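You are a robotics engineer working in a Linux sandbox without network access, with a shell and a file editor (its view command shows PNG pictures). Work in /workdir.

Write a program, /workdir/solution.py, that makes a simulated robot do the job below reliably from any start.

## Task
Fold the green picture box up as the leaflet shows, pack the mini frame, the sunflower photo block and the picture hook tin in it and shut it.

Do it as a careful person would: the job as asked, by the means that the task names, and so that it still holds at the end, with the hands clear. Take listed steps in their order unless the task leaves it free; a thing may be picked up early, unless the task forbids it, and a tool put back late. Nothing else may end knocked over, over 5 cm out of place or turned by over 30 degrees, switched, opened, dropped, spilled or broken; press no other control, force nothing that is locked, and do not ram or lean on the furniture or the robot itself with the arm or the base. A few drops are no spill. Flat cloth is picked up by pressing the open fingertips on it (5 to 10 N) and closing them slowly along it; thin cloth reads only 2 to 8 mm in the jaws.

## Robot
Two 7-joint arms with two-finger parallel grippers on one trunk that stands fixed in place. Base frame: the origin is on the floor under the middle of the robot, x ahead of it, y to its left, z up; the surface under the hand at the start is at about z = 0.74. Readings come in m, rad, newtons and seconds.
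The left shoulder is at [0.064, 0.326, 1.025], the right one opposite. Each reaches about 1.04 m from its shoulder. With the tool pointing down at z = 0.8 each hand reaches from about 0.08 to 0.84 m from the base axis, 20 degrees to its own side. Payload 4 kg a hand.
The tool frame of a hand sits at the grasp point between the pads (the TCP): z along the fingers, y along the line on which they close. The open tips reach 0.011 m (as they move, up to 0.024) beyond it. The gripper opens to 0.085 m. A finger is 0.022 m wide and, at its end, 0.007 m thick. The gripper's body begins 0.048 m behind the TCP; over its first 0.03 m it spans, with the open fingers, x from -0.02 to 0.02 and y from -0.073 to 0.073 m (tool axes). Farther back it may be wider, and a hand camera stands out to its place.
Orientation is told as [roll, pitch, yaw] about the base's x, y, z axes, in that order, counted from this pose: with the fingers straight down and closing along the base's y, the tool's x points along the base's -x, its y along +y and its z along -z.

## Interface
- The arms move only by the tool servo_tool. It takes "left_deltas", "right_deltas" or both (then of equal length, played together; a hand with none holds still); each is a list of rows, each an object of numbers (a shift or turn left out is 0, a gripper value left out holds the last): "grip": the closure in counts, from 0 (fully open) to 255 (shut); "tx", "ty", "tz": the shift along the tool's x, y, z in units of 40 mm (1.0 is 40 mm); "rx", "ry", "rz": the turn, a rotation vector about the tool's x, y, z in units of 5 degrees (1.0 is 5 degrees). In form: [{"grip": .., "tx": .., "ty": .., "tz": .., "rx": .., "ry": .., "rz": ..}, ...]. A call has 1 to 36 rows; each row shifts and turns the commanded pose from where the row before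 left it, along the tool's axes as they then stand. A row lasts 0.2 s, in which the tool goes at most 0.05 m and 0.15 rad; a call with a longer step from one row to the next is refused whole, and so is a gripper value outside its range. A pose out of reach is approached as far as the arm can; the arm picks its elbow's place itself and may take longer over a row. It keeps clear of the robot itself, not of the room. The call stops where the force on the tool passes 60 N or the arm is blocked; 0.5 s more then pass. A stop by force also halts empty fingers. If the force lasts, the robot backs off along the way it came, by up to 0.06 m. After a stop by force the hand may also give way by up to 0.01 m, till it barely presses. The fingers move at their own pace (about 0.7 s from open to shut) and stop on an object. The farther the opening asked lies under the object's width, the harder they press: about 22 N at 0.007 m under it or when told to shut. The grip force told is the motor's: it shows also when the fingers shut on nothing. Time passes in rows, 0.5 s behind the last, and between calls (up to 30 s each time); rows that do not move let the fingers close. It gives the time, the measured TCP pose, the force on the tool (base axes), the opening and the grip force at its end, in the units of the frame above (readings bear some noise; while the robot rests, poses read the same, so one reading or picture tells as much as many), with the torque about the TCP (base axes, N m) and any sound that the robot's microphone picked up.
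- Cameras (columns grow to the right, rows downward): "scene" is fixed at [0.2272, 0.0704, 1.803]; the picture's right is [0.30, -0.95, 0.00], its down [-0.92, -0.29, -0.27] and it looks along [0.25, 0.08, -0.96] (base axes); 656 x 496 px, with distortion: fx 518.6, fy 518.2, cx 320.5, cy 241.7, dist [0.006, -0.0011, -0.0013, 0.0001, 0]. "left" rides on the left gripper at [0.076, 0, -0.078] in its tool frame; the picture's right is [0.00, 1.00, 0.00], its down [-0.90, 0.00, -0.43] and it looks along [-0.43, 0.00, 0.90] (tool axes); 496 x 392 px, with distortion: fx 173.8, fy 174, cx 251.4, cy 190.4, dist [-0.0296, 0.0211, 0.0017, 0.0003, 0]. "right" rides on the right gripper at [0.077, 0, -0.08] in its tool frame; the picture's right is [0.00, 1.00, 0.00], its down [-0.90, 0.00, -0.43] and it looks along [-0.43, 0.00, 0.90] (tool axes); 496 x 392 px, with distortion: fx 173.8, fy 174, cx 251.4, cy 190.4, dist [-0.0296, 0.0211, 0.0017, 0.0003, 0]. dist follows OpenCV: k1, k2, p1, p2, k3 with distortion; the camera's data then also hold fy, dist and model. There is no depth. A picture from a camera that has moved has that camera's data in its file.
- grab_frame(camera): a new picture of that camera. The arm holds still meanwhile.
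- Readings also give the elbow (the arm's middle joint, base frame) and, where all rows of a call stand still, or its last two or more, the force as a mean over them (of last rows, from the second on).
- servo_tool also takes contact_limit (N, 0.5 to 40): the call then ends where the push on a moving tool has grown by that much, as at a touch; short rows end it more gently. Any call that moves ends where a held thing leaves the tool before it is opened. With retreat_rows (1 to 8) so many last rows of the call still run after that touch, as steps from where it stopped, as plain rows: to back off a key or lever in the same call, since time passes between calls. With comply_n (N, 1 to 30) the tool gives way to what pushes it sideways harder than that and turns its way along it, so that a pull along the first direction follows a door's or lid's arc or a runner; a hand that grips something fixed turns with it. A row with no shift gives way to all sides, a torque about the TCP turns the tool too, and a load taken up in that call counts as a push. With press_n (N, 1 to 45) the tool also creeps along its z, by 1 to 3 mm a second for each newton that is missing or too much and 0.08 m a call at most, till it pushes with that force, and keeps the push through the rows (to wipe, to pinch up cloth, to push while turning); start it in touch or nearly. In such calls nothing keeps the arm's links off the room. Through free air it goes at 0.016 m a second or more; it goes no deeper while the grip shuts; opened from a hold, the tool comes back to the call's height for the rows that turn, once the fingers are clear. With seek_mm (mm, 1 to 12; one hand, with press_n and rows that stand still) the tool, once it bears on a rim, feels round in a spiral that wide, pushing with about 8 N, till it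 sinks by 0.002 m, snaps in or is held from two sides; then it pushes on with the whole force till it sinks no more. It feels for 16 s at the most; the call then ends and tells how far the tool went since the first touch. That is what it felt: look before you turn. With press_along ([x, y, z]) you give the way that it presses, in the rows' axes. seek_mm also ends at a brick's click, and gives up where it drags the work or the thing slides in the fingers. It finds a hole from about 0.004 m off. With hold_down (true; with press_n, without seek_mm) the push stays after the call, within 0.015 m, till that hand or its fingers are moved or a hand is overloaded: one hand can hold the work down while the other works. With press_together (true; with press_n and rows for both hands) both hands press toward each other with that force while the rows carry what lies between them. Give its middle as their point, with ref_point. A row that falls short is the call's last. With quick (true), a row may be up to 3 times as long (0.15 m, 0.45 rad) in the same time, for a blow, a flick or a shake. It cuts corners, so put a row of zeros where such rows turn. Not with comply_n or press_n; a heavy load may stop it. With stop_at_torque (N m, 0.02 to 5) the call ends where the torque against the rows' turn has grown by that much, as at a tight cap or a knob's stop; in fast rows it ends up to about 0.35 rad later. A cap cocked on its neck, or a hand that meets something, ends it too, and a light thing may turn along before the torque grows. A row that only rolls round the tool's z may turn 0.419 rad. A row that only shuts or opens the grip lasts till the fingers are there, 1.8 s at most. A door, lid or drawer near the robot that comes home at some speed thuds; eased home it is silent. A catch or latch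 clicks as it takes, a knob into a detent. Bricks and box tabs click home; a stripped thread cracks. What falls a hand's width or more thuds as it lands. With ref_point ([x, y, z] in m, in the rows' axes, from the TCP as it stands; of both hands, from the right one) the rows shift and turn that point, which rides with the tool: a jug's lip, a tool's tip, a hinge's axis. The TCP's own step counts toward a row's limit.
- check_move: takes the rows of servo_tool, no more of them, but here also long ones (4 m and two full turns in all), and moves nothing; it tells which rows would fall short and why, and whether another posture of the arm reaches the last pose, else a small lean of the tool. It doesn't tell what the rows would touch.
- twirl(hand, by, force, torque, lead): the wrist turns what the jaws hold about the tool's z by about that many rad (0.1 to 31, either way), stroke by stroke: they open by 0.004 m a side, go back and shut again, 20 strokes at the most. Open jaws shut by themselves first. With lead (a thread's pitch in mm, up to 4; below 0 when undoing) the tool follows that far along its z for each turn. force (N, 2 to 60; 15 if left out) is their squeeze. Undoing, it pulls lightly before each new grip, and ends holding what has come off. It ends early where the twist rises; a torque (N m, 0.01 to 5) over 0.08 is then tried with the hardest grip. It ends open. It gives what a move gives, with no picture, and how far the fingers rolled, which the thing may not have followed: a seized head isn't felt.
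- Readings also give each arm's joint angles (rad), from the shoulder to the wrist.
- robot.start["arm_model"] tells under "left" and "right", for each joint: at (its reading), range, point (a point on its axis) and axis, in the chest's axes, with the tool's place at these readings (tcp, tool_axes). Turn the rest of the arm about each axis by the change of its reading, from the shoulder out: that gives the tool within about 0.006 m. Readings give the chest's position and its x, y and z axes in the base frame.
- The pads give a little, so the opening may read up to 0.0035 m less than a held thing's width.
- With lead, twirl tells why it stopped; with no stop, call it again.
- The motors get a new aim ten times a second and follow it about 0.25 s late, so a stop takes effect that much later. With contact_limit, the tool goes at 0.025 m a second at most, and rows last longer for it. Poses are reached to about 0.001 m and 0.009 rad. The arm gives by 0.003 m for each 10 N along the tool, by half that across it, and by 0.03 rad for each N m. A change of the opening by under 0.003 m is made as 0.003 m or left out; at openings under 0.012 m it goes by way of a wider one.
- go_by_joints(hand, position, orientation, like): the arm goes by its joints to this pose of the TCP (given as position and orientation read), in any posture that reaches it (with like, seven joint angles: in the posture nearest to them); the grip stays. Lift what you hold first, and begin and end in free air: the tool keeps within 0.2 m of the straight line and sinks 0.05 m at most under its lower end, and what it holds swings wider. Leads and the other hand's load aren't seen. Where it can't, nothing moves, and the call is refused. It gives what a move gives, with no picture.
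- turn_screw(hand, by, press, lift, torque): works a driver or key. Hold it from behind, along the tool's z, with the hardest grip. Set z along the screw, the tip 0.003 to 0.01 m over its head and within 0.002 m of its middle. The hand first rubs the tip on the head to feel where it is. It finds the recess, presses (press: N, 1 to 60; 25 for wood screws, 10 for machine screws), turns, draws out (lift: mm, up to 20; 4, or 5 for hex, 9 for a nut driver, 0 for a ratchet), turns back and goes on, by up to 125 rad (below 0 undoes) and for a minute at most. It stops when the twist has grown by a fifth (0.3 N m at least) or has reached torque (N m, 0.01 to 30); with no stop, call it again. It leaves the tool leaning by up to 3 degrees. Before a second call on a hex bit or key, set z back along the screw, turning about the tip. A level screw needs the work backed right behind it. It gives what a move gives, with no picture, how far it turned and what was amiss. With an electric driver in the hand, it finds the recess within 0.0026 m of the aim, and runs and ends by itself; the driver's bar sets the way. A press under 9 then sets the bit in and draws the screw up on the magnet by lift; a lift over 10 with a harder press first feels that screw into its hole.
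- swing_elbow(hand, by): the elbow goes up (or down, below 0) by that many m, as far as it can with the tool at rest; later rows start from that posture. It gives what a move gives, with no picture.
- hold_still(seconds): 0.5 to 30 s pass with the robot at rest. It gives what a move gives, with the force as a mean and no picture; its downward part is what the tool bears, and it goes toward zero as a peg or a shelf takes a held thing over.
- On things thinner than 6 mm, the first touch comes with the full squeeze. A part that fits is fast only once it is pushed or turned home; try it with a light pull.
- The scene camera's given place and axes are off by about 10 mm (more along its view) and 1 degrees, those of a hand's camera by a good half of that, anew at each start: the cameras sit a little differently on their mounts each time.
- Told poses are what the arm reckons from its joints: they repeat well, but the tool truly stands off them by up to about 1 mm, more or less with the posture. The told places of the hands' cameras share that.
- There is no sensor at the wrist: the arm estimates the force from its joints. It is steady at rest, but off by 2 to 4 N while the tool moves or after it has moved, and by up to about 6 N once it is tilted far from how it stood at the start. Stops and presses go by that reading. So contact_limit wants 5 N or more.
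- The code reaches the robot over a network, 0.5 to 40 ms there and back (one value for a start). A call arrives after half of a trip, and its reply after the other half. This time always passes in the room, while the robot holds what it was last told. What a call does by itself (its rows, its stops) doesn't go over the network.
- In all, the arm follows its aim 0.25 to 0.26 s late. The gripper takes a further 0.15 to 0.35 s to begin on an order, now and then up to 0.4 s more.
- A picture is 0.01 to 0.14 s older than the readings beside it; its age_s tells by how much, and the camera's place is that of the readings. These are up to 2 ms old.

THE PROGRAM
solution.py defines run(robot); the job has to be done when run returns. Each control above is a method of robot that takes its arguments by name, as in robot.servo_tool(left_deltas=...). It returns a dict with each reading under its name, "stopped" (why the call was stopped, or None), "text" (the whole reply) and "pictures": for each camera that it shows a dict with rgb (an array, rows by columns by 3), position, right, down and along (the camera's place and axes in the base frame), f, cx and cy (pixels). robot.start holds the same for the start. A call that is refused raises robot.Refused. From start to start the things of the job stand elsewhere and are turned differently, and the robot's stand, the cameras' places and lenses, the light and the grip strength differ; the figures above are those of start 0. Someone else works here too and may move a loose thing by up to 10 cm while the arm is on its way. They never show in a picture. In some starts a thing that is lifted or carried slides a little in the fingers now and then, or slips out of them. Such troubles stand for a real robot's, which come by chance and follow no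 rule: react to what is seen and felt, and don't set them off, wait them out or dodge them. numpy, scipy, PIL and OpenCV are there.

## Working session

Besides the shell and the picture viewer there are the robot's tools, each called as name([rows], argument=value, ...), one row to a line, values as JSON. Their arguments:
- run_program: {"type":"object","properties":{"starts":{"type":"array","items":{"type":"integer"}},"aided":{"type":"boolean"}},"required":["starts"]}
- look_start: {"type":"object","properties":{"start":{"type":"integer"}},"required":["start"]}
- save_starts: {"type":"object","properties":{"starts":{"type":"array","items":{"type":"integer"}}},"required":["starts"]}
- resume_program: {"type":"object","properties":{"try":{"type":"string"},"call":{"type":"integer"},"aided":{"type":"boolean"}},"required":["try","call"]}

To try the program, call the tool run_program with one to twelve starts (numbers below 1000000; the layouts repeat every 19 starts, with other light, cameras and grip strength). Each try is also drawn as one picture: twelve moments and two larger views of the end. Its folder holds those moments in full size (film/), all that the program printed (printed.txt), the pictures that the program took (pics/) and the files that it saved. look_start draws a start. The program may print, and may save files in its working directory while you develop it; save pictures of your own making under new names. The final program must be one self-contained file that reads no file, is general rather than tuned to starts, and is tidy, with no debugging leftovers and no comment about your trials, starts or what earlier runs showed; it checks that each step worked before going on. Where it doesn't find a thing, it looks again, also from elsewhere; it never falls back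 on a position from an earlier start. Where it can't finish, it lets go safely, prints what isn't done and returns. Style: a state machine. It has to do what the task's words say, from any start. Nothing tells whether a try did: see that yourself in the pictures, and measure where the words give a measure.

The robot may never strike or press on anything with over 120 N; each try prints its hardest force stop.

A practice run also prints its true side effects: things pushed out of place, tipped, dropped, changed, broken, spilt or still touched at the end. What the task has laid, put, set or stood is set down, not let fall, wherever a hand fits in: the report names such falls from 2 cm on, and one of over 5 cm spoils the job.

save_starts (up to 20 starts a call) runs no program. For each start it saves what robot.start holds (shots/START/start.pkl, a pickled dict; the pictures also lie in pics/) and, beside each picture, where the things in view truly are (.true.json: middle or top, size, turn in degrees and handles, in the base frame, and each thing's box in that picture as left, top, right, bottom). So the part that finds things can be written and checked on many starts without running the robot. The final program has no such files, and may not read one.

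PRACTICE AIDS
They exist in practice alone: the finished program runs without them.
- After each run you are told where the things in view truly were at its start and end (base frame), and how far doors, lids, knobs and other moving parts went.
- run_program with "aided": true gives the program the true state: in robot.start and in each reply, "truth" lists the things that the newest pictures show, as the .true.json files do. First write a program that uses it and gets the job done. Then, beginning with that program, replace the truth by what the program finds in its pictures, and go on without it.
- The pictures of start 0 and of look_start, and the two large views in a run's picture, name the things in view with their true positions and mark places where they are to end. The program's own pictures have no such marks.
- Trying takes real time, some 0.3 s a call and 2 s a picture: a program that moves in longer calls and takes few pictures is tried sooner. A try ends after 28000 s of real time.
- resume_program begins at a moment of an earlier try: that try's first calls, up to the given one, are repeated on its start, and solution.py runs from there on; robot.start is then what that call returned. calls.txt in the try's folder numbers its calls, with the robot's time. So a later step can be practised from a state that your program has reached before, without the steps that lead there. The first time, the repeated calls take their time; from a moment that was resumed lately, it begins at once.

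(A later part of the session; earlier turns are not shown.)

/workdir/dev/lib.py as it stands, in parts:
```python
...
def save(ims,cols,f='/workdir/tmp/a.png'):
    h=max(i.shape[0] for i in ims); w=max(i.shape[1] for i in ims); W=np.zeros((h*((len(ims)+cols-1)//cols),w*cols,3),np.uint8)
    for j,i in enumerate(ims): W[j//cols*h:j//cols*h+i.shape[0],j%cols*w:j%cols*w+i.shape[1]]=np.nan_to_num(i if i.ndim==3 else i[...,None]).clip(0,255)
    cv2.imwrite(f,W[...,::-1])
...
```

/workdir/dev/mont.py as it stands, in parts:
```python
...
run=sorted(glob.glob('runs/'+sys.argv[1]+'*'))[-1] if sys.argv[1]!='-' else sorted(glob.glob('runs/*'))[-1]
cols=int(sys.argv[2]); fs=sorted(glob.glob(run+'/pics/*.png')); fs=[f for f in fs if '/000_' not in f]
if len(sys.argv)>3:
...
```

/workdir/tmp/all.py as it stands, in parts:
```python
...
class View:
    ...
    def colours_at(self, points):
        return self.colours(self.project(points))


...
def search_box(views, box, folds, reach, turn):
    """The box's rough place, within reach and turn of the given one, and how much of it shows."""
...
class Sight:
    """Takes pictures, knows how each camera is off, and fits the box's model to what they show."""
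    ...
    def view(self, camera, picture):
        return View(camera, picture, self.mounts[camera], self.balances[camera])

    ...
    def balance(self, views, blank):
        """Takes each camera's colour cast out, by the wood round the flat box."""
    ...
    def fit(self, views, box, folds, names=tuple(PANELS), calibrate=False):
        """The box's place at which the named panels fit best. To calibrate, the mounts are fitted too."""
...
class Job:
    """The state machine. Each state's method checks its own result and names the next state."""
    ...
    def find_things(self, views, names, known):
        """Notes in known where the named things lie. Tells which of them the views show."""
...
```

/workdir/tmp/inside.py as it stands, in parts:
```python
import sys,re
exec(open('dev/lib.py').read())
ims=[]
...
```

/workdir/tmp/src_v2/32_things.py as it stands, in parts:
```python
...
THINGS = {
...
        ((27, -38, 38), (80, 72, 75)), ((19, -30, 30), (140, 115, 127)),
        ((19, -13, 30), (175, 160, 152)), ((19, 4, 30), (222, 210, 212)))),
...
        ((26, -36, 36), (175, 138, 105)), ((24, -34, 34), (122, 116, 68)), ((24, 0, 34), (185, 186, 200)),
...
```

View /workdir/tmp/a.png

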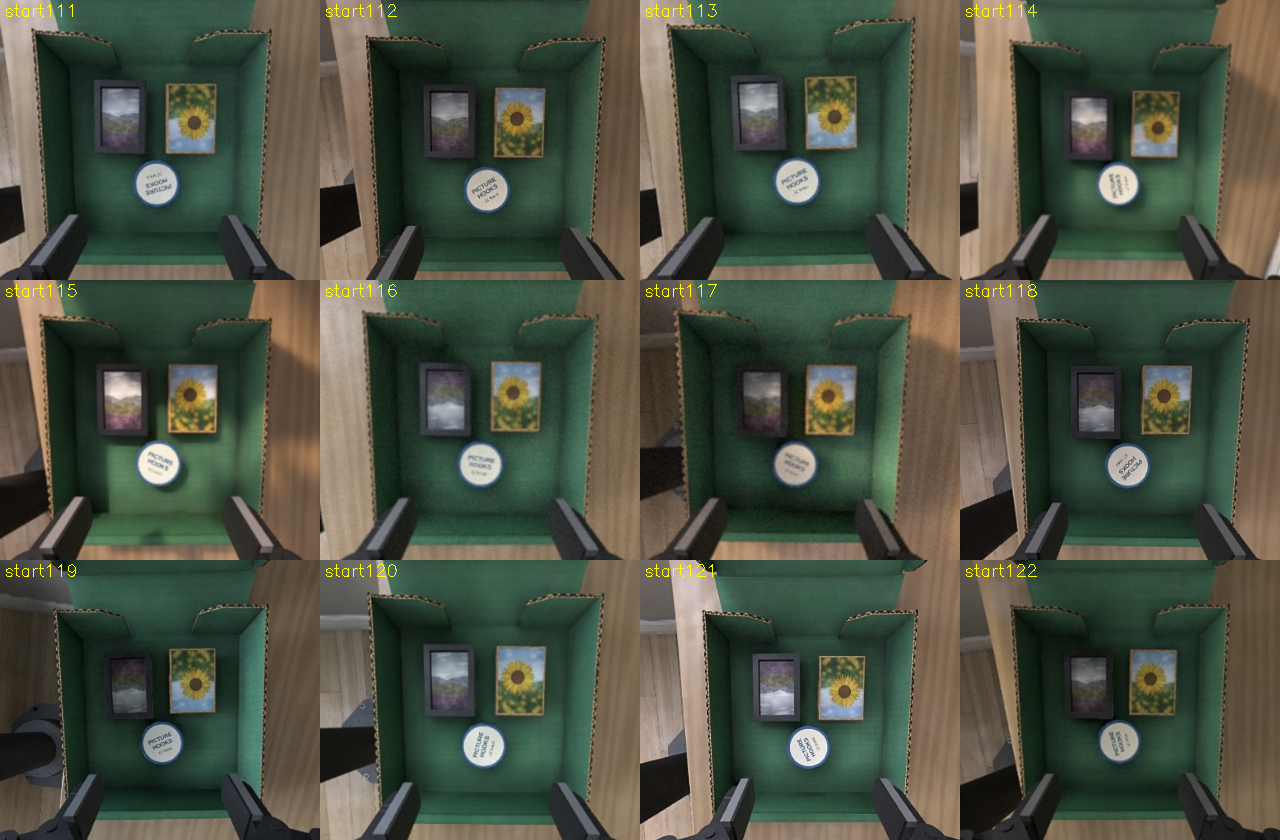

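View /workdir/runs/062_start115/film.png

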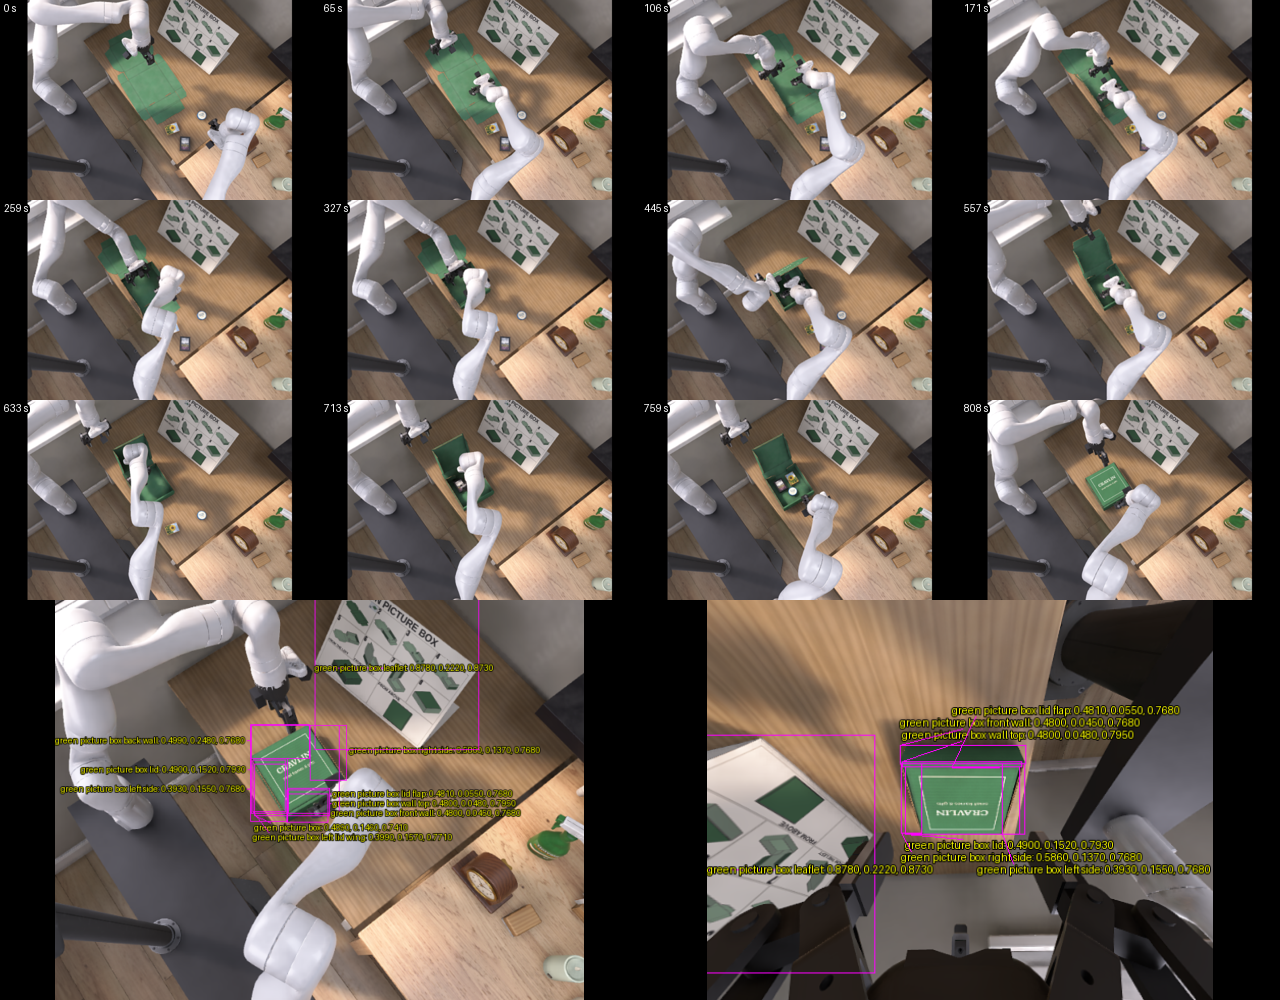

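run_program(starts=[123,124,125,126,127,128,129])

```text
start 123: the program ran to its end; ended at 765 s after 332 calls; force stops 0; side effects: none; picture: runs/063_start123/film.png
truly, at the start (base frame, m): green picture box middle [0.442, 0.236, 0.741], turned -18.0 degrees; mini frame middle [0.641, -0.14, 0.748], turned -137.0 degrees; green picture box inside top [0.443, 0.238, 0.743], turned -18.0 degrees; sunflower photo block middle [0.386, -0.121, 0.748], turned 110.0 degrees; picture hook tin middle [0.474, -0.119, 0.748], turned 168.0 degrees; mantel clock middle [0.6, -0.345, 0.809], turned -90.0 degrees; winding key middle [0.65, -0.345, 0.818], turned to 0.0 degrees (shut 0.0, open 360.0); green picture box right side middle [0.559, 0.198, 0.741], turned to 0.0 degrees (shut 90.0, open 0.0); green picture box leaflet middle [0.736, 0.175, 0.873], turned -86.0 degrees; green picture box right front ear middle [0.519, 0.077, 0.741], turned to -0.0 degrees (shut 90.0, open 0.0); small spray bottle trigger middle [0.779, -0.341, 0.92], turned to -0.0 degrees (shut 0.0, open 20.0); green picture box front wall middle [0.402, 0.115, 0.741], turned to -0.0 degrees (shut 90.0, open 0.0); green picture box right back ear middle [0.599, 0.319, 0.741], turned to 0.0 degrees (shut 90.0, open 0.0); green picture box back wall middle [0.483, 0.358, 0.741], turned to -0.0 degrees (shut 90.0, open 0.0); green picture box wall top middle [0.392, 0.086, 0.741], turned to -0.0 degrees (shut 90.0, open 0.0); green picture box inner wall middle [0.383, 0.059, 0.741], turned to 0.0 degrees (shut 90.0, open 0.0)
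truly, at the end (base frame, m): green picture box wall top middle [0.47, 0.044, 0.795], turned to 89.2 degrees (shut 90.0, open 0.0); green picture box lid middle [0.472, 0.148, 0.793], turned to 91.6 degrees (shut 90.0, open 0.0); green picture box front wall middle [0.47, 0.04, 0.768], turned to 89.5 degrees (shut 90.0, open 0.0); green picture box lid flap middle [0.471, 0.051, 0.77], turned to 88.3 degrees (shut 90.0, open 0.0); green picture box inner wall middle [0.471, 0.048, 0.769], turned to 90.1 degrees (shut 90.0, open 0.0); green picture box back wall middle [0.474, 0.244, 0.768], turned to 89.1 degrees (shut 90.0, open 0.0); green picture box right front ear middle [0.538, 0.043, 0.768], turned to 89.6 degrees (shut 90.0, open 0.0); green picture box right lid wing middle [0.562, 0.143, 0.772], turned to 95.0 degrees (shut 90.0, open 0.0); green picture box left lid wing middle [0.38, 0.146, 0.772], turned to 90.0 degrees (shut 90.0, open 0.0); green picture box left side middle [0.375, 0.144, 0.768], turned to 89.4 degrees (shut 90.0, open 0.0); green picture box right side middle [0.569, 0.141, 0.768], turned to 89.3 degrees (shut 90.0, open 0.0); green picture box leaflet middle [0.736, 0.175, 0.873], turned -86.0 degrees; mantel clock middle [0.6, -0.345, 0.809], turned -90.0 degrees
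truly, parts that move: winding key turns from 0 (shut) to 360 (open) degrees: 0 at the start, 0 to 0 on the way, 0 at the end; green picture box right side turns from 90 (shut) to 0 (open) degrees: 0 at the start, 0 to 144.4 on the way, 89.3 at the end; green picture box right front ear turns from 90 (shut) to 0 (open) degrees: -0 at the start, -22.4 to 144.8 on the way, 89.6 at the end; small spray bottle trigger turns from 0 (shut) to 20 (open) degrees: -0 at the start, -0 to -0 on the way, -0 at the end; green picture box front wall turns from 90 (shut) to 0 (open) degrees: -0 at the start, -0 to 93.2 on the way, 89.5 at the end; green picture box right back ear turns from 90 (shut) to 0 (open) degrees: 0 at the start, -22.4 to 152.8 on the way, 89.5 at the end; green picture box back wall turns from 90 (shut) to 0 (open) degrees: -0 at the start, -0.6 to 90.3 on the way, 89.1 at the end; green picture box wall top turns from 90 (shut) to 0 (open) degrees: -0 at the start, -0 to 93.1 on the way, 89.2 at the end
The box is folded, packed and shut.

start 124: the program ran to its end; ended at 750 s after 331 calls; force stops 0; side effects: none; picture: runs/063_start124/film.png
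truly, at the start (base frame, m): green picture box middle [0.545, 0.139, 0.741], turned 11.0 degrees; mini frame middle [0.379, -0.264, 0.748], turned 94.0 degrees; green picture box inside top [0.545, 0.14, 0.743], turned 11.0 degrees; sunflower photo block middle [0.523, -0.263, 0.748], turned 89.0 degrees; picture hook tin middle [0.624, -0.259, 0.748], turned 84.0 degrees; green picture box left side middle [0.424, 0.115, 0.741], turned to 0.0 degrees (shut 90.0, open 0.0); green picture box left front ear middle [0.449, -0.01, 0.741], turned to -0.0 degrees (shut 90.0, open 0.0); green picture box front wall middle [0.57, 0.013, 0.741], turned to -0.0 degrees (shut 90.0, open 0.0); green picture box left back ear middle [0.4, 0.24, 0.741], turned to 0.0 degrees (shut 90.0, open 0.0); mantel clock middle [0.65, -0.445, 0.809], turned -90.0 degrees; green picture box wall top middle [0.575, -0.017, 0.741], turned to -0.0 degrees (shut 90.0, open 0.0); green picture box back wall middle [0.52, 0.265, 0.741], turned to -0.0 degrees (shut 90.0, open 0.0); green picture box inner wall middle [0.581, -0.045, 0.741], turned to 0.0 degrees (shut 90.0, open 0.0); green picture box right side middle [0.666, 0.162, 0.741], turned to 0.0 degrees (shut 90.0, open 0.0); green picture box right front ear middle [0.69, 0.037, 0.741], turned to -0.0 degrees (shut 90.0, open 0.0); green picture box right back ear middle [0.641, 0.287, 0.741], turned to 0.0 degrees (shut 90.0, open 0.0)
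truly, at the end (base frame, m): green picture box wall top middle [0.458, -0.018, 0.794], turned to 92.6 degrees (shut 90.0, open 0.0); green picture box lid middle [0.479, 0.085, 0.791], turned to 93.6 degrees (shut 90.0, open 0.0); green picture box front wall middle [0.457, -0.021, 0.768], turned to 89.5 degrees (shut 90.0, open 0.0); green picture box inner wall middle [0.459, -0.014, 0.768], turned to 86.6 degrees (shut 90.0, open 0.0); green picture box lid flap middle [0.459, -0.01, 0.766], turned to 86.3 degrees (shut 90.0, open 0.0); green picture box back wall middle [0.498, 0.179, 0.768], turned to 88.2 degrees (shut 90.0, open 0.0); green picture box right front ear middle [0.524, -0.032, 0.768], turned to 89.6 degrees (shut 90.0, open 0.0); green picture box left lid wing middle [0.389, 0.1, 0.77], turned to 92.2 degrees (shut 90.0, open 0.0); green picture box right lid wing middle [0.567, 0.064, 0.77], turned to 95.2 degrees (shut 90.0, open 0.0); green picture box left side middle [0.383, 0.098, 0.768], turned to 89.5 degrees (shut 90.0, open 0.0); green picture box right side middle [0.572, 0.059, 0.768], turned to 89.5 degrees (shut 90.0, open 0.0); green picture box leaflet middle [0.85, 0.147, 0.873], turned -85.0 degrees
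truly, parts that move: green picture box left side turns from 90 (shut) to 0 (open) degrees: 0 at the start, 0 to 146.8 on the way, 89.5 at the end; green picture box left front ear turns from 90 (shut) to 0 (open) degrees: -0 at the start, -27.9 to 146.4 on the way, 89.6 at the end; green picture box front wall turns from 90 (shut) to 0 (open) degrees: -0 at the start, -0 to 93.7 on the way, 89.5 at the end; green picture box left back ear turns from 90 (shut) to 0 (open) degrees: 0 at the start, -27.9 to 155.4 on the way, 89.5 at the end; green picture box wall top turns from 90 (shut) to 0 (open) degrees: -0 at the start, -0 to 97.2 on the way, 92.6 at the end; green picture box back wall turns from 90 (shut) to 0 (open) degrees: -0 at the start, -0.3 to 89.7 on the way, 88.2 at the end; green picture box inner wall turns from 90 (shut) to 0 (open) degrees: 0 at the start, 0 to 109.3 on the way, 86.6 at the end; green picture box right side turns from 90 (shut) to 0 (open) degrees: 0 at the start, 0 to 145.2 on the way, 89.5 at the end
The box is folded, packed and shut.

start 125: the program ran to its end; ended at 764 s after 342 calls; force stops 0; side effects: none; picture: runs/063_start125/film.png
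truly, at the start (base frame, m): green picture box middle [0.576, 0.144, 0.741], turned -1.0 degrees; mini frame middle [0.767, -0.085, 0.748], turned -109.0 degrees; green picture box inside top [0.576, 0.146, 0.743], turned -1.0 degrees; sunflower photo block middle [0.544, -0.168, 0.748], turned -52.0 degrees; picture hook tin middle [0.65, -0.166, 0.748], turned 13.0 degrees; green picture box left back ear middle [0.455, 0.274, 0.741], turned to 0.0 degrees (shut 90.0, open 0.0); green picture box left side middle [0.453, 0.146, 0.741], turned to 0.0 degrees (shut 90.0, open 0.0); green picture box back wall middle [0.578, 0.273, 0.741], turned to -0.0 degrees (shut 90.0, open 0.0); green picture box left lid wing middle [0.467, 0.401, 0.741], turned to 0.0 degrees (shut 90.0, open 0.0); green picture box left front ear middle [0.451, 0.019, 0.741], turned to -0.0 degrees (shut 90.0, open 0.0); green picture box lid middle [0.58, 0.396, 0.741], turned to 0.0 degrees (shut 90.0, open 0.0); green picture box front wall middle [0.574, 0.016, 0.741], turned to -0.0 degrees (shut 90.0, open 0.0); green picture box right back ear middle [0.701, 0.27, 0.741], turned to 0.0 degrees (shut 90.0, open 0.0); green picture box right side middle [0.699, 0.143, 0.741], turned to 0.0 degrees (shut 90.0, open 0.0); green picture box wall top middle [0.574, -0.014, 0.741], turned to -0.0 degrees (shut 90.0, open 0.0); green picture box inner wall middle [0.573, -0.043, 0.741], turned to 0.0 degrees (shut 90.0, open 0.0)
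truly, at the end (base frame, m): green picture box middle [0.528, 0.125, 0.741], turned 1.0 degrees; green picture box wall top middle [0.53, 0.026, 0.795], turned to 90.3 degrees (shut 90.0, open 0.0); green picture box lid middle [0.528, 0.132, 0.791], turned to 94.1 degrees (shut 90.0, open 0.0); green picture box front wall middle [0.53, 0.023, 0.768], turned to 89.5 degrees (shut 90.0, open 0.0); green picture box inner wall middle [0.53, 0.03, 0.768], turned to 88.9 degrees (shut 90.0, open 0.0); green picture box back wall middle [0.526, 0.228, 0.768], turned to 87.7 degrees (shut 90.0, open 0.0); green picture box lid flap middle [0.53, 0.035, 0.766], turned to 85.7 degrees (shut 90.0, open 0.0); green picture box right front ear middle [0.598, 0.028, 0.768], turned to 89.6 degrees (shut 90.0, open 0.0); green picture box right lid wing middle [0.619, 0.131, 0.77], turned to 93.3 degrees (shut 90.0, open 0.0); green picture box left lid wing middle [0.435, 0.127, 0.77], turned to 88.1 degrees (shut 90.0, open 0.0); green picture box right side middle [0.625, 0.127, 0.768], turned to 89.6 degrees (shut 90.0, open 0.0); green picture box left side middle [0.431, 0.123, 0.768], turned to 89.6 degrees (shut 90.0, open 0.0); green picture box leaflet middle [0.881, 0.194, 0.873], turned -98.0 degrees
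truly, parts that move: green picture box left back ear turns from 90 (shut) to 0 (open) degrees: 0 at the start, -25.9 to 157 on the way, 89.5 at the end; green picture box left side turns from 90 (shut) to 0 (open) degrees: 0 at the start, 0 to 145.6 on the way, 89.6 at the end; green picture box back wall turns from 90 (shut) to 0 (open) degrees: -0 at the start, -0.4 to 87.9 on the way, 87.7 at the end; green picture box left lid wing turns from 90 (shut) to 0 (open) degrees: 0 at the start, -0.3 to 157.9 on the way, 88.1 at the end; green picture box left front ear turns from 90 (shut) to 0 (open) degrees: -0 at the start, -25.9 to 146.4 on the way, 89.6 at the end; green picture box lid turns from 90 (shut) to 0 (open) degrees: 0 at the start, -0.3 to 94.1 on the way, 94.1 at the end; green picture box front wall turns from 90 (shut) to 0 (open) degrees: -0 at the start, -0 to 93.8 on the way, 89.5 at the end; green picture box right back ear turns from 90 (shut) to 0 (open) degrees: 0 at the start, -17.5 to 152.3 on the way, 89.5 at the end
The box is folded, packed and shut.

start 126: the program ran to its end; ended at 735 s after 333 calls; force stops 0; side effects: gift tin on the floor; picture: runs/063_start126/film.png
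truly, at the start (base frame, m): green picture box middle [0.598, 0.225, 0.741], turned 26.0 degrees; mini frame middle [0.654, -0.105, 0.748], turned 11.0 degrees; green picture box inside top [0.598, 0.226, 0.743], turned 26.0 degrees; sunflower photo block middle [0.495, -0.104, 0.748], turned -10.0 degrees; picture hook tin middle [0.459, -0.009, 0.748], turned 38.0 degrees; green picture box left back ear middle [0.432, 0.286, 0.741], turned to 0.0 degrees (shut 90.0, open 0.0); green picture box left side middle [0.487, 0.171, 0.741], turned to 0.0 degrees (shut 90.0, open 0.0); green picture box back wall middle [0.543, 0.34, 0.741], turned to -0.0 degrees (shut 90.0, open 0.0); green picture box left lid wing middle [0.386, 0.406, 0.741], turned to 0.0 degrees (shut 90.0, open 0.0); green picture box lid middle [0.49, 0.451, 0.741], turned to 0.0 degrees (shut 90.0, open 0.0); mantel clock middle [0.75, -0.345, 0.809], turned -90.0 degrees; green picture box left front ear middle [0.543, 0.057, 0.741], turned to -0.0 degrees (shut 90.0, open 0.0); green picture box right back ear middle [0.654, 0.393, 0.741], turned to 0.0 degrees (shut 90.0, open 0.0); green picture box right side middle [0.709, 0.278, 0.741], turned to 0.0 degrees (shut 90.0, open 0.0); green picture box front wall middle [0.654, 0.109, 0.741], turned to -0.0 degrees (shut 90.0, open 0.0); green picture box right lid wing middle [0.59, 0.503, 0.741], turned to 0.0 degrees (shut 90.0, open 0.0)
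truly, at the end (base frame, m): green picture box middle [0.537, 0.172, 0.741], turned 11.0 degrees; mini frame middle [0.492, 0.204, 0.751], turned 11.0 degrees; green picture box inside top [0.536, 0.174, 0.743], turned 11.0 degrees; sunflower photo block middle [0.566, 0.218, 0.751], turned 11.0 degrees; picture hook tin middle [0.352, -0.019, 0.008], turned 35.0 degrees; green picture box lid flap middle [0.498, 0.366, 0.97], turned to 55.2 degrees (shut 90.0, open 0.0); green picture box left lid wing middle [0.417, 0.312, 0.872], turned to 94.6 degrees (shut 90.0, open 0.0); green picture box lid middle [0.502, 0.347, 0.861], turned to 37.8 degrees (shut 90.0, open 0.0); green picture box right lid wing middle [0.595, 0.347, 0.872], turned to 92.0 degrees (shut 90.0, open 0.0); mantel clock middle [0.75, -0.345, 0.809], turned -90.0 degrees; green picture box left back ear middle [0.452, 0.255, 0.768], turned to 91.7 degrees (shut 90.0, open 0.0); green picture box back wall middle [0.513, 0.294, 0.756], turned to 32.7 degrees (shut 90.0, open 0.0); small spray bottle trigger middle [0.93, -0.341, 0.92], turned to -0.0 degrees (shut 0.0, open 20.0); green picture box right back ear middle [0.584, 0.282, 0.768], turned to 88.8 degrees (shut 90.0, open 0.0); green picture box left side middle [0.442, 0.154, 0.768], turned to 89.5 degrees (shut 90.0, open 0.0); felt buffing block middle [0.76, -0.48, 0.757], turned -10.0 degrees
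truly, parts that move: green picture box left back ear turns from 90 (shut) to 0 (open) degrees: 0 at the start, -25.6 to 155.6 on the way, 91.7 at the end; green picture box left side turns from 90 (shut) to 0 (open) degrees: 0 at the start, 0 to 145.5 on the way, 89.5 at the end; green picture box back wall turns from 90 (shut) to 0 (open) degrees: -0 at the start, -1.2 to 85.2 on the way, 32.7 at the end; green picture box left lid wing turns from 90 (shut) to 0 (open) degrees: 0 at the start, -0.6 to 159.9 on the way, 94.6 at the end; green picture box lid turns from 90 (shut) to 0 (open) degrees: 0 at the start, -0.2 to 80.1 on the way, 37.8 at the end; green picture box left front ear turns from 90 (shut) to 0 (open) degrees: -0 at the start, -25.6 to 145.7 on the way, 89.6 at the end; green picture box right back ear turns from 90 (shut) to 0 (open) degrees: 0 at the start, -18.8 to 151.2 on the way, 88.8 at the end; green picture box right side turns from 90 (shut) to 0 (open) degrees: 0 at the start, 0 to 143.1 on the way, 89.5 at the end
Could not find the things to pack: none of them is to be seen
Could not find the things to pack: none of them is to be seen
Could not find the things to pack: none of them is to be seen
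Could not find the things to pack: none of them is to be seen
Could not find the things to pack: none of them is to be seen
Could not find the things to pack: none of them is to be seen
Not done: find the things to pack; pick them up; lay them in the box; make room for shutting the box; shut the lid.
Not packed: picture hook tin.

start 127: the program ran to its end; ended at 754 s after 333 calls; force stops 0; side effects: none; picture: runs/063_start127/film.png
truly, at the start (base frame, m): green picture box middle [0.561, 0.14, 0.741], turned 21.0 degrees; mini frame middle [0.492, -0.173, 0.748], turned -128.0 degrees; green picture box inside top [0.56, 0.141, 0.743], turned 21.0 degrees; sunflower photo block middle [0.681, -0.121, 0.748], turned -176.0 degrees; picture hook tin middle [0.785, -0.135, 0.748], turned -40.0 degrees; green picture box left side middle [0.446, 0.096, 0.741], turned to 0.0 degrees (shut 90.0, open 0.0); green picture box back wall middle [0.515, 0.26, 0.741], turned to -0.0 degrees (shut 90.0, open 0.0); green picture box left back ear middle [0.401, 0.215, 0.741], turned to 0.0 degrees (shut 90.0, open 0.0); green picture box right side middle [0.676, 0.183, 0.741], turned to 0.0 degrees (shut 90.0, open 0.0); green picture box front wall middle [0.606, 0.02, 0.741], turned to -0.0 degrees (shut 90.0, open 0.0); green picture box left front ear middle [0.491, -0.023, 0.741], turned to -0.0 degrees (shut 90.0, open 0.0); green picture box right back ear middle [0.631, 0.302, 0.741], turned to 0.0 degrees (shut 90.0, open 0.0); green picture box wall top middle [0.617, -0.008, 0.741], turned to -0.0 degrees (shut 90.0, open 0.0); green picture box inner wall middle [0.627, -0.036, 0.741], turned to -0.0 degrees (shut 90.0,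 open 0.0); green picture box right front ear middle [0.721, 0.064, 0.741], turned to -0.0 degrees (shut 90.0, open 0.0); green picture box lid middle [0.472, 0.375, 0.741], turned to 0.0 degrees (shut 90.0, open 0.0)
truly, at the end (base frame, m): green picture box wall top middle [0.531, 0.024, 0.795], turned to 89.1 degrees (shut 90.0, open 0.0); green picture box lid middle [0.549, 0.127, 0.792], turned to 92.6 degrees (shut 90.0, open 0.0); green picture box front wall middle [0.53, 0.021, 0.768], turned to 89.5 degrees (shut 90.0, open 0.0); green picture box inner wall middle [0.532, 0.028, 0.769], turned to 90.7 degrees (shut 90.0, open 0.0); green picture box lid flap middle [0.532, 0.031, 0.766], turned to 86.8 degrees (shut 90.0, open 0.0); green picture box back wall middle [0.566, 0.222, 0.768], turned to 89.2 degrees (shut 90.0, open 0.0); green picture box right front ear middle [0.597, 0.013, 0.768], turned to 89.6 degrees (shut 90.0, open 0.0); green picture box right lid wing middle [0.638, 0.108, 0.77], turned to 92.3 degrees (shut 90.0, open 0.0); green picture box left lid wing middle [0.458, 0.14, 0.77], turned to 89.7 degrees (shut 90.0, open 0.0); green picture box right side middle [0.643, 0.104, 0.768], turned to 89.4 degrees (shut 90.0, open 0.0); green picture box left side middle [0.453, 0.138, 0.768], turned to 89.5 degrees (shut 90.0, open 0.0); green picture box leaflet middle [0.921, 0.175, 0.873], turned -75.0 degrees
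truly, parts that move: green picture box left side turns from 90 (shut) to 0 (open) degrees: 0 at the start, 0 to 146.7 on the way, 89.5 at the end; green picture box back wall turns from 90 (shut) to 0 (open) degrees: -0 at the start, -0.4 to 89.9 on the way, 89.2 at the end; green picture box left back ear turns from 90 (shut) to 0 (open) degrees: 0 at the start, -27.9 to 156.6 on the way, 89.6 at the end; green picture box right side turns from 90 (shut) to 0 (open) degrees: 0 at the start, 0 to 145 on the way, 89.4 at the end; green picture box front wall turns from 90 (shut) to 0 (open) degrees: -0 at the start, -0 to 93 on the way, 89.5 at the end; green picture box left front ear turns from 90 (shut) to 0 (open) degrees: -0 at the start, -27.9 to 146.3 on the way, 89.6 at the end; green picture box right back ear turns from 90 (shut) to 0 (open) degrees: 0 at the start, -24.3 to 153.5 on the way, 89.6 at the end; green picture box wall top turns from 90 (shut) to 0 (open) degrees: -0 at the start, -0 to 93.8 on the way, 89.1 at the end
The box is folded, packed and shut.

start 128: the program ran to its end; ended at 781 s after 344 calls; force stops 0; side effects: none; picture: runs/063_start128/film.png
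truly, at the start (base frame, m): green picture box middle [0.455, 0.093, 0.741], turned -18.0 degrees; mini frame middle [0.441, -0.227, 0.748], turned 90.0 degrees; green picture box inside top [0.455, 0.095, 0.743], turned -18.0 degrees; sunflower photo block middle [0.564, -0.21, 0.748], turned -175.0 degrees; picture hook tin middle [0.629, -0.077, 0.748], turned -111.0 degrees; green picture box back wall middle [0.494, 0.215, 0.741], turned to -0.0 degrees (shut 90.0, open 0.0); green picture box right back ear middle [0.611, 0.176, 0.741], turned to 0.0 degrees (shut 90.0, open 0.0); green picture box right side middle [0.572, 0.055, 0.741], turned to 0.0 degrees (shut 90.0, open 0.0); green picture box leaflet middle [0.771, 0.215, 0.873], turned -102.0 degrees; green picture box left back ear middle [0.377, 0.252, 0.741], turned to 0.0 degrees (shut 90.0, open 0.0); green picture box lid middle [0.532, 0.332, 0.741], turned to 0.0 degrees (shut 90.0, open 0.0); green picture box left side middle [0.337, 0.131, 0.741], turned to 0.0 degrees (shut 90.0, open 0.0); green picture box right lid wing middle [0.641, 0.3, 0.741], turned to 0.0 degrees (shut 90.0, open 0.0); green picture box front wall middle [0.415, -0.029, 0.741], turned to -0.0 degrees (shut 90.0, open 0.0); mantel clock middle [0.6, -0.395, 0.809], turned -90.0 degrees; green picture box right front ear middle [0.532, -0.066, 0.741], turned to -0.0 degrees (shut 90.0, open 0.0)
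truly, at the end (base frame, m): green picture box wall top middle [0.398, -0.068, 0.795], turned to 88.7 degrees (shut 90.0, open 0.0); green picture box lid middle [0.422, 0.035, 0.792], turned to 93.7 degrees (shut 90.0, open 0.0); green picture box front wall middle [0.397, -0.071, 0.768], turned to 89.5 degrees (shut 90.0, open 0.0); green picture box inner wall middle [0.399, -0.064, 0.769], turned to 90.5 degrees (shut 90.0, open 0.0); green picture box lid flap middle [0.4, -0.06, 0.768], turned to 86.1 degrees (shut 90.0, open 0.0); green picture box back wall middle [0.443, 0.128, 0.768], turned to 87.7 degrees (shut 90.0, open 0.0); green picture box right front ear middle [0.464, -0.083, 0.768], turned to 89.6 degrees (shut 90.0, open 0.0); green picture box right lid wing middle [0.509, 0.011, 0.771], turned to 94.4 degrees (shut 90.0, open 0.0); green picture box left lid wing middle [0.333, 0.052, 0.771], turned to 93.3 degrees (shut 90.0, open 0.0); green picture box right side middle [0.514, 0.006, 0.768], turned to 89.5 degrees (shut 90.0, open 0.0); green picture box left side middle [0.326, 0.05, 0.768], turned to 89.5 degrees (shut 90.0, open 0.0); mantel clock middle [0.6, -0.395, 0.809], turned -90.0 degrees; green picture box leaflet middle [0.771, 0.215, 0.873], turned -102.0 degrees
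truly, parts that move: green picture box back wall turns from 90 (shut) to 0 (open) degrees: -0 at the start, -1.4 to 87.9 on the way, 87.7 at the end; green picture box right back ear turns from 90 (shut) to 0 (open) degrees: 0 at the start, -27.9 to 151.3 on the way, 89.5 at the end; green picture box right side turns from 90 (shut) to 0 (open) degrees: 0 at the start, 0 to 146.6 on the way, 89.5 at the end; green picture box left back ear turns from 90 (shut) to 0 (open) degrees: 0 at the start, -27.6 to 157.3 on the way, 89.5 at the end; green picture box lid turns from 90 (shut) to 0 (open) degrees: 0 at the start, -0.4 to 93.7 on the way, 93.7 at the end; green picture box left side turns from 90 (shut) to 0 (open) degrees: 0 at the start, 0 to 146.2 on the way, 89.5 at the end; green picture box right lid wing turns from 90 (shut) to 0 (open) degrees: 0 at the start, -0.4 to 159.7 on the way, 94.4 at the end; green picture box front wall turns from 90 (shut) to 0 (open) degrees: -0 at the start, -0 to 93.2 on the way, 89.5 at the end
The box is folded, packed and shut.

start 129: the program ran to its end; ended at 768 s after 335 calls; force stops 0; side effects: none; picture: runs/063_start129/film.png
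truly, at the start (base frame, m): green picture box middle [0.53, 0.164, 0.741], turned 32.0 degrees; mini frame middle [0.499, -0.097, 0.748], turned 171.0 degrees; green picture box inside top [0.529, 0.166, 0.743], turned 32.0 degrees; sunflower photo block middle [0.733, -0.139, 0.748], turned 14.0 degrees; picture hook tin middle [0.594, -0.146, 0.748], turned -43.0 degrees; green picture box back wall middle [0.462, 0.273, 0.741], turned to -0.0 degrees (shut 90.0, open 0.0); green picture box right back ear middle [0.567, 0.337, 0.741], turned to 0.0 degrees (shut 90.0, open 0.0); green picture box left back ear middle [0.358, 0.207, 0.741], turned to 0.0 degrees (shut 90.0, open 0.0); green picture box right side middle [0.634, 0.229, 0.741], turned to 0.0 degrees (shut 90.0, open 0.0); green picture box left side middle [0.425, 0.099, 0.741], turned to 0.0 degrees (shut 90.0, open 0.0); green picture box lid middle [0.397, 0.377, 0.741], turned to -0.0 degrees (shut 90.0, open 0.0); green picture box right lid wing middle [0.491, 0.44, 0.741], turned to 0.0 degrees (shut 90.0, open 0.0); green picture box left lid wing middle [0.299, 0.321, 0.741], turned to 0.0 degrees (shut 90.0, open 0.0); green picture box front wall middle [0.598, 0.055, 0.741], turned to -0.0 degrees (shut 90.0, open 0.0); mantel clock middle [0.7, -0.395, 0.809], turned -90.0 degrees; green picture box right front ear middle [0.702, 0.121, 0.741], turned to -0.0 degrees (shut 90.0, open 0.0)
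truly, at the end (base frame, m): green picture box wall top middle [0.48, 0.033, 0.794], turned to 91.1 degrees (shut 90.0, open 0.0); green picture box lid middle [0.503, 0.136, 0.792], turned to 93.7 degrees (shut 90.0, open 0.0); green picture box front wall middle [0.48, 0.03, 0.768], turned to 89.5 degrees (shut 90.0, open 0.0); green picture box inner wall middle [0.481, 0.037, 0.768], turned to 88.1 degrees (shut 90.0, open 0.0); green picture box lid flap middle [0.482, 0.041, 0.768], turned to 86.1 degrees (shut 90.0, open 0.0); green picture box back wall middle [0.523, 0.229, 0.768], turned to 87.7 degrees (shut 90.0, open 0.0); green picture box right front ear middle [0.546, 0.019, 0.768], turned to 89.6 degrees (shut 90.0, open 0.0); green picture box right lid wing middle [0.592, 0.114, 0.771], turned to 90.4 degrees (shut 90.0, open 0.0); green picture box left lid wing middle [0.412, 0.152, 0.771], turned to 90.0 degrees (shut 90.0, open 0.0); green picture box right side middle [0.596, 0.109, 0.768], turned to 89.5 degrees (shut 90.0, open 0.0); green picture box left side middle [0.407, 0.149, 0.768], turned to 89.5 degrees (shut 90.0, open 0.0); green picture box leaflet middle [0.871, 0.233, 0.873], turned -96.0 degrees
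truly, parts that move: green picture box back wall turns from 90 (shut) to 0 (open) degrees: -0 at the start, -0.7 to 87.9 on the way, 87.7 at the end; green picture box right back ear turns from 90 (shut) to 0 (open) degrees: 0 at the start, -24.9 to 154.6 on the way, 89.5 at the end; green picture box left back ear turns from 90 (shut) to 0 (open) degrees: 0 at the start, -26.8 to 157.2 on the way, 89.5 at the end; green picture box right side turns from 90 (shut) to 0 (open) degrees: 0 at the start, 0 to 145.3 on the way, 89.5 at the end; green picture box left side turns from 90 (shut) to 0 (open) degrees: 0 at the start, 0 to 145.9 on the way, 89.5 at the end; green picture box lid turns from 90 (shut) to 0 (open) degrees: -0 at the start, -0.2 to 93.7 on the way, 93.7 at the end; green picture box right lid wing turns from 90 (shut) to 0 (open) degrees: 0 at the start, 0 to 153.8 on the way, 90.4 at the end; green picture box left lid wing turns from 90 (shut) to 0 (open) degrees: 0 at the start, -0.5 to 153.2 on the way, 90 at the end
The box is folded, packed and shut.
```

```bash
cd /workdir && cat runs/063_start126/pics/$(ls runs/063_start126/pics | grep scene.json | head -1) | head -c 600; cat > tmp/tin.py <<'E'
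import sys,re
exec(open('dev/lib.py').read())
d='runs/063_start126'; S=Sight(None); ims=[]
def load(f):
    p=json.load(open(f[:-4]+'.json')); p['rgb']=cv2.imread(f)[...,::-1]; return S.view(f[:-4].split('_')[-1],p)
G=np.stack(np.meshgrid(np.arange(.62,.32,-.002),np.arange(.16,-.18,-.002),[.75],indexing='ij'),axis=-1)[:,:,0]
for f in sorted(glob.glob(d+'/pics/*.png'))[:64]:
    c=np.ascontiguousarray(np.nan_to_num(load(f).colours_at(G)))
    if (c.sum(axis=2)>0).mean()<.4: continue
    cv2.putText(c,os.path.basename(f)[:-4],(2,12),0,.45,(255,255,0)); ims.append(c)
save(ims[:56],8)
E
python3 tmp/tin.py
```

```text
{"position": [0.3047, -0.0663, 1.7523], "right": [0.6728, -0.7398, 0.0], "down": [-0.7145, -0.6498, -0.2594], "along": [0.1919, 0.1745, -0.9658], "f": 463.6, "cx": 320.5, "cy": 241.7, "fy": 463.3, "dist": [0.006, -0.0011, -0.0013, 0.0001, 0], "model": "radial", "age_s": 0.101}
```

View /workdir/tmp/a.png

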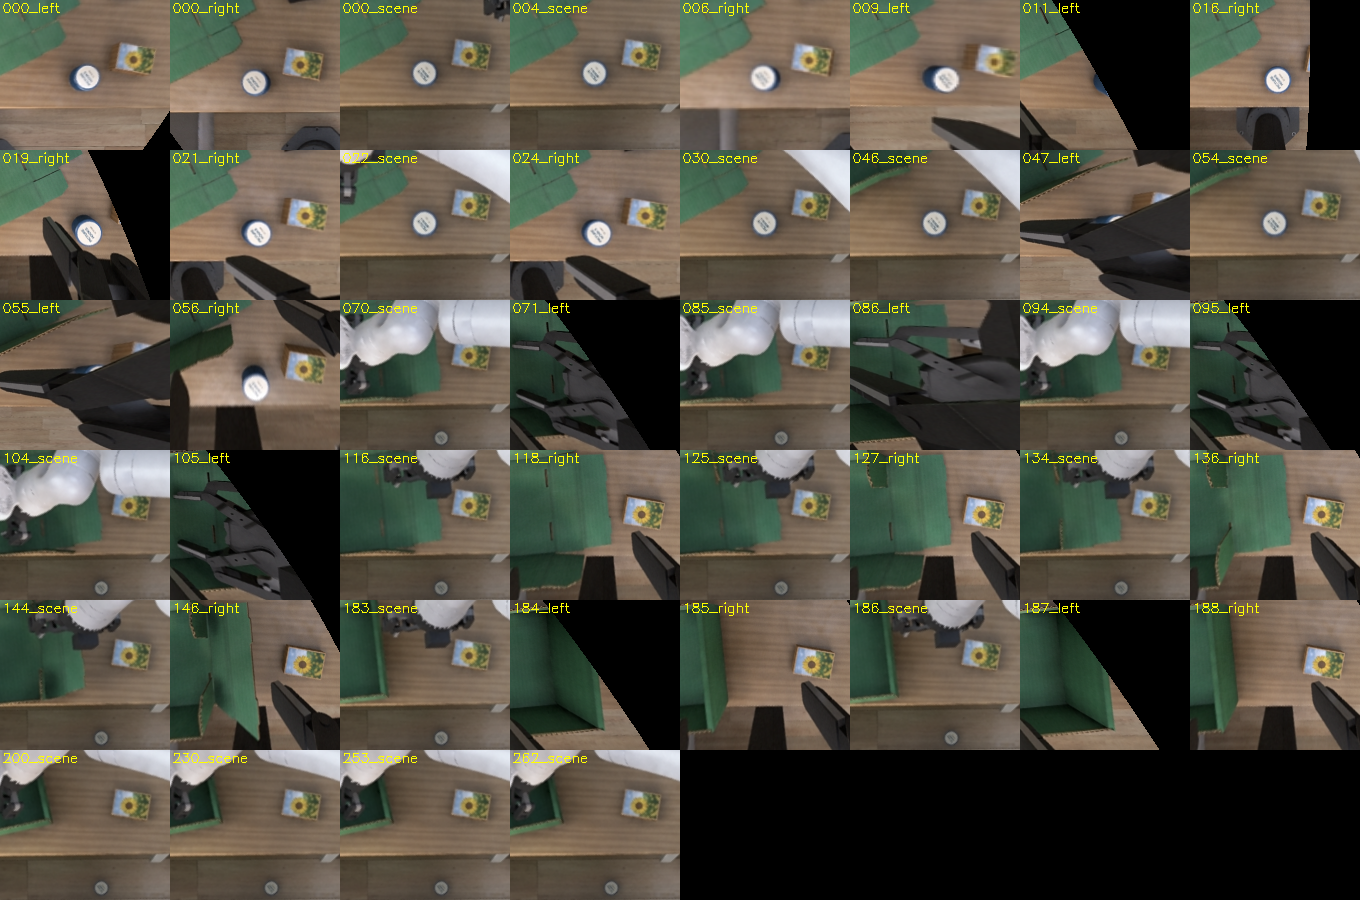

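```bash
cd /workdir && cat src/32_things.py src/20_box.py; cat > dev/replay.py <<'E'
exec(open('dev/lib.py').read())
def pictures(d):
    out=[]
    for f in sorted(glob.glob(d+'/pics/*.png')):
        n,cam=os.path.basename(f)[:-4].split('_')
        if int(n): p=json.load(open(f[:-4]+'.json')); p['rgb']=cv2.imread(f)[...,::-1]; out.append((int(n),cam,p))
    return out
def survey(d):
    P=pictures(d); S=Sight(None); V=[S.view(c,p) for n,c,p in P[:9]]
    b,_=search_box(V[:3],Job.TABLE_MIDDLE,{},.28,60); b=S.fit(V,b,{},calibrate=True); V=S.balance(V,b)
    return P,S,V,b
E
cat > tmp/r126.py <<'E'
exec(open('dev/replay.py').read())
P,S,V,b=survey('runs/063_start126'); th={}
print(Job.find_things(None,V[:3:2],THINGS,th),{k:v.origin for k,v in th.items()})
W=[S.view(c,p) for n,c,p in P if n in (54,55,56)]
print(Job.find_things(None,W[::2],THINGS,th),{k:v.origin for k,v in th.items()})
E
OMP_NUM_THREADS=1 OPENBLAS_NUM_THREADS=1 python3 tmp/r126.py
```

```text
# ---------------------------------------------------------------- the things to pack

# A berth is the thing's place in the box. A sketch of its top is painted patch over patch, in
# mm from its middle: an oblong as (half width, lowest y, highest y), a disc as (radius, middle).
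Thing = namedtuple("Thing", "width length round berth least_likeness sketch")
THING_HEIGHT = 0.016
THINGS = {
    "mini frame": Thing(0.054, 0.076, False, (-0.038, 0.04), 0.76, (
        ((27, -38, 38), (80, 72, 75)), ((19, -30, 30), (140, 115, 127)),
        ((19, -13, 30), (175, 160, 152)), ((19, 4, 30), (222, 210, 212)))),
    "sunflower photo block": Thing(0.052, 0.072, False, (0.037, 0.04), 0.7, (
        ((26, -36, 36), (175, 138, 105)), ((24, -34, 34), (122, 116, 68)), ((24, 0, 34), (185, 186, 200)),
        ((16, (-3, 4)), (222, 178, 80)), ((7, (-3, 4)), (132, 96, 58)))),
    "picture hook tin": Thing(0.051, 0.051, True, (0, -0.032), 0.7, (
        ((25.5, (0, 0)), (95, 105, 122)), ((22, (0, 0)), (247, 230, 218)), ((14, -3, 12), (209, 198, 193)))),
}


def paint(thing, yaw, cell):
    """The thing's sketch on a grid along the base's x and y, and which cells it covers."""
    half = int(thing.length * 0.62 / cell)
    x, y = 1000 * cell * np.mgrid[-half:half + 1, -half:half + 1]
    x, y = x * cos(yaw) + y * sin(yaw), y * cos(yaw) - x * sin(yaw)
    picture, covers = np.zeros((*x.shape, 3)) + thing.sketch[0][1], []
    for (size, *where), colour in thing.sketch:
        if len(where) == 1:
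            depth = size - np.hypot(x - where[0][0], y - where[0][1])
        else:
            depth = np.min([size - abs(x), y - where[0], where[1] - y], axis=0)
        covers.append(np.clip(0.5 + depth / 2.5, 0, 1))
        picture += covers[-1][..., None] * (colour - picture)
    return picture, np.float32(covers[0])


def contrasts(colours):
    """Brightness, redness and yellowness, on a scale that the light does not change."""
    red, green, blue = np.log(np.moveaxis(colours, -1, 0) + 20)
    return np.float32([(red + green + blue) / 2, 2 * (red - green), red / 2 + green / 2 - blue])


def match_thing(view, thing, middle, reach, cell, yaws):
    """Where near the middle the view is most like the thing's top, and how like (1 at most)."""
    x, y = cell * np.mgrid[-(reach // cell):reach // cell + 1, -(reach // cell):reach // cell + 1]
    grid = middle + np.stack([x, y, 0 * x], axis=-1)
    colours = view.colours_at(grid + vec(0, 0, THING_HEIGHT))
    unseen = np.float32(np.isnan(colours[..., 0]))
    layers = contrasts(cv2.GaussianBlur(np.nan_to_num(colours), (0, 0), 0.001 / cell))
    found = []
    for yaw in yaws:
        picture, weights = paint(thing, yaw, cell)
        weights /= weights.sum()
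        sketch = contrasts(picture)
        sketch -= np.sum(sketch * weights, axis=(1, 2), keepdims=True)
        overlap = sum(cv2.filter2D(layer, -1, part * weights) for layer, part in zip(layers, sketch))
        variance = (cv2.filter2D(np.sum(layers ** 2, axis=0), -1, weights)
                    - sum(cv2.filter2D(layer, -1, weights) ** 2 for layer in layers))
        expected = np.sum(sketch ** 2 * weights)
        faded = np.clip(variance / expected, 0.25, 1)
        likeness = 2 * np.sqrt(faded) * overlap / (variance + faded * expected)
        likeness *= cv2.filter2D(unseen, -1, weights) < 0.01
        found.append((Frame(grid.reshape(-1, 3)[likeness.argmax()], rot_z(yaw)), likeness.max()))
    return max(found, key=lambda entry: entry[1])


def find_thing(views, thing, middle, reach):
    """The frame under the thing, with x across its width; None if no view shows it there.

    Right at the middle, where the thing is expected, a weaker likeness will do.
    """
    found = []
    for view in views:
        place, _ = match_thing(view, thing, middle, reach + 0.05, 0.003, range(0, 360, 90 if thing.round else 15))
        found.append(match_thing(view, thing, place.origin, 0.06, 0.001, place.yaw + np.arange(-10, 11, 2)))
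    place, likeness = max(found, key=lambda entry: entry[1])
    allowance = 0.14 * (np.linalg.norm(place.origin - middle) < 0.012)
    return place if likeness + allowance > thing.least_likeness else None

# ---------------------------------------------------------------- the box

# A panel's own frame lies in the middle of its crease: x along the crease, y toward the free
# edge, z out of the inner face. place and turn give that frame in the parent's when flat.
Panel = namedtuple("Panel", "parent place turn outline")
SIDE_NAME = {-1: "near", 1: "far"}


def symmetric(*corners):
    return [*corners, *((-x, y) for x, y in reversed(corners))]


def oblong(half_width, length):
    return symmetric((half_width, 0), (half_width, length))


def list_panels():
    tab = (0.072, INNER_WALL), (0.071, INNER_WALL + CARD), (0.038, INNER_WALL + CARD), (0.037, INNER_WALL)
    panels = {
        "floor": Panel(None, (0, 0), 0, symmetric((SIDE_X, -WALL_Y), (SIDE_X, WALL_Y))),
        "front wall": Panel("floor", (0, -WALL_Y), 180, oblong(0.098, WALL)),
        "wall top": Panel("front wall", (0, WALL), 0, oblong(0.094, WALL_TOP)),
        "inner wall": Panel("wall top", (0, WALL_TOP), 0, symmetric((0.0923, 0), (0.0923, INNER_WALL), *tab)),
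        "back wall": Panel("floor", (0, WALL_Y), 0, oblong(0.098, WALL)),
        "lid": Panel("back wall", (0, WALL), 0, oblong(WING_X, LID)),
        "flap": Panel("lid", (0, LID), 0, symmetric((0.088, 0), (0.075, FLAP))),
    }
    ear = [(-0.0235, 0), (0.0247, 0), (0.0247, 0.04), (0.015, EAR), (-0.0235, EAR)]
    wing = [(0.006, 0), (0.186, 0), (0.17, WING), (0.055, WING), (0.027, 0.03), (0.012, 0.015)]
    for side, name in SIDE_NAME.items():
        panels[f"{name} side"] = Panel("floor", (side * SIDE_X, 0), -90 * side, oblong(EAR_Y, WALL))
        panels[f"{name} wing"] = Panel("lid", (side * WING_X, 0), -90 * side, [(-side * x, y) for x, y in wing])
        for end, label in ((-1, "front"), (1, "back")):
            panels[f"{name} {label} ear"] = Panel(f"{name} side", (-side * end * EAR_Y, WALL / 2), 90 * side * end,
                                                  [(side * end * x, y) for x, y in ear])
    return panels


PANELS = list_panels()
LID_BORDER = symmetric((0.073, 0.02), (0.073, LID - 0.02))


def carried_by(names):
    """These panels and all that hang on them."""
    carried = []
    for name, panel in PANELS.items():
        if name in names or panel.parent in carried:
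            carried.append(name)
    return carried


def sides_of(outline):
    """The starts, ends and outward normals of an outline's sides."""
    starts = np.c_[outline, np.zeros(len(outline))]
    ends = np.roll(starts, -1, axis=0)
    normals = np.cross(ends - starts, np.cross(starts, ends).sum(axis=0))
    return starts, ends, normals / np.linalg.norm(normals, axis=1, keepdims=True)


def points_on(outline, spacing=0.005):
    """Points along an outline, and the outward normal at each."""
    points, normals = [], []
    for start, end, normal in zip(*sides_of(outline)):
        count = int(np.linalg.norm(end - start) / spacing)
        points += [start + (end - start) * (index + 0.5) / count for index in range(count)]
        normals += [normal] * count
    return np.array(points), np.array(normals)


RIMS = {name: points_on(panel.outline) for name, panel in PANELS.items()}
HULLS = {name: sides_of(cv2.convexHull(np.float32(panel.outline))[:, 0]) for name, panel in PANELS.items()}


def panel_frames(box, folds):
    """Each panel's frame, with the creases bent by the angles in folds."""
    frames = {None: box.child((0, 0, CARD / 2), np.eye(3))}
    for name, panel in PANELS.items():
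        frames[name] = frames[panel.parent].child((*panel.place, 0), rot_z(panel.turn) @ rot_x(folds.get(name, 0)))
    del frames[None]
    return frames


def first_hit(frames, eye, points):
    """Where each ray from the eye meets the card first, as a share of the way to its point."""
    nearest = np.full(len(points), np.inf)
    for name, frame in frames.items():
        start, rays = frame.to_local(eye), (points - eye) @ frame.axes
        share = (np.copysign(CARD / 2, start[2]) - start[2]) / (rays[:, 2] + 1e-12)
        corners, _, normals = HULLS[name]
        inside = ((start + share[:, None] * rays) @ normals.T <= np.sum(corners * normals, axis=1)).all(axis=1)
        nearest = np.where(inside & (share > 0), np.minimum(nearest, share), nearest)
    return nearest

['mini frame', 'sunflower photo block', 'picture hook tin'] {'mini frame': array([ 0.65, -0.11,  0.74]), 'sunflower photo block': array([ 0.5 , -0.1 ,  0.74]), 'picture hook tin': array([ 0.46, -0.01,  0.74])}
['mini frame', 'sunflower photo block', 'picture hook tin'] {'mini frame': array([ 0.66, -0.1 ,  0.74]), 'sunflower photo block': array([ 0.49, -0.1 ,  0.74]), 'picture hook tin': array([ 0.46, -0.01,  0.74])}
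```

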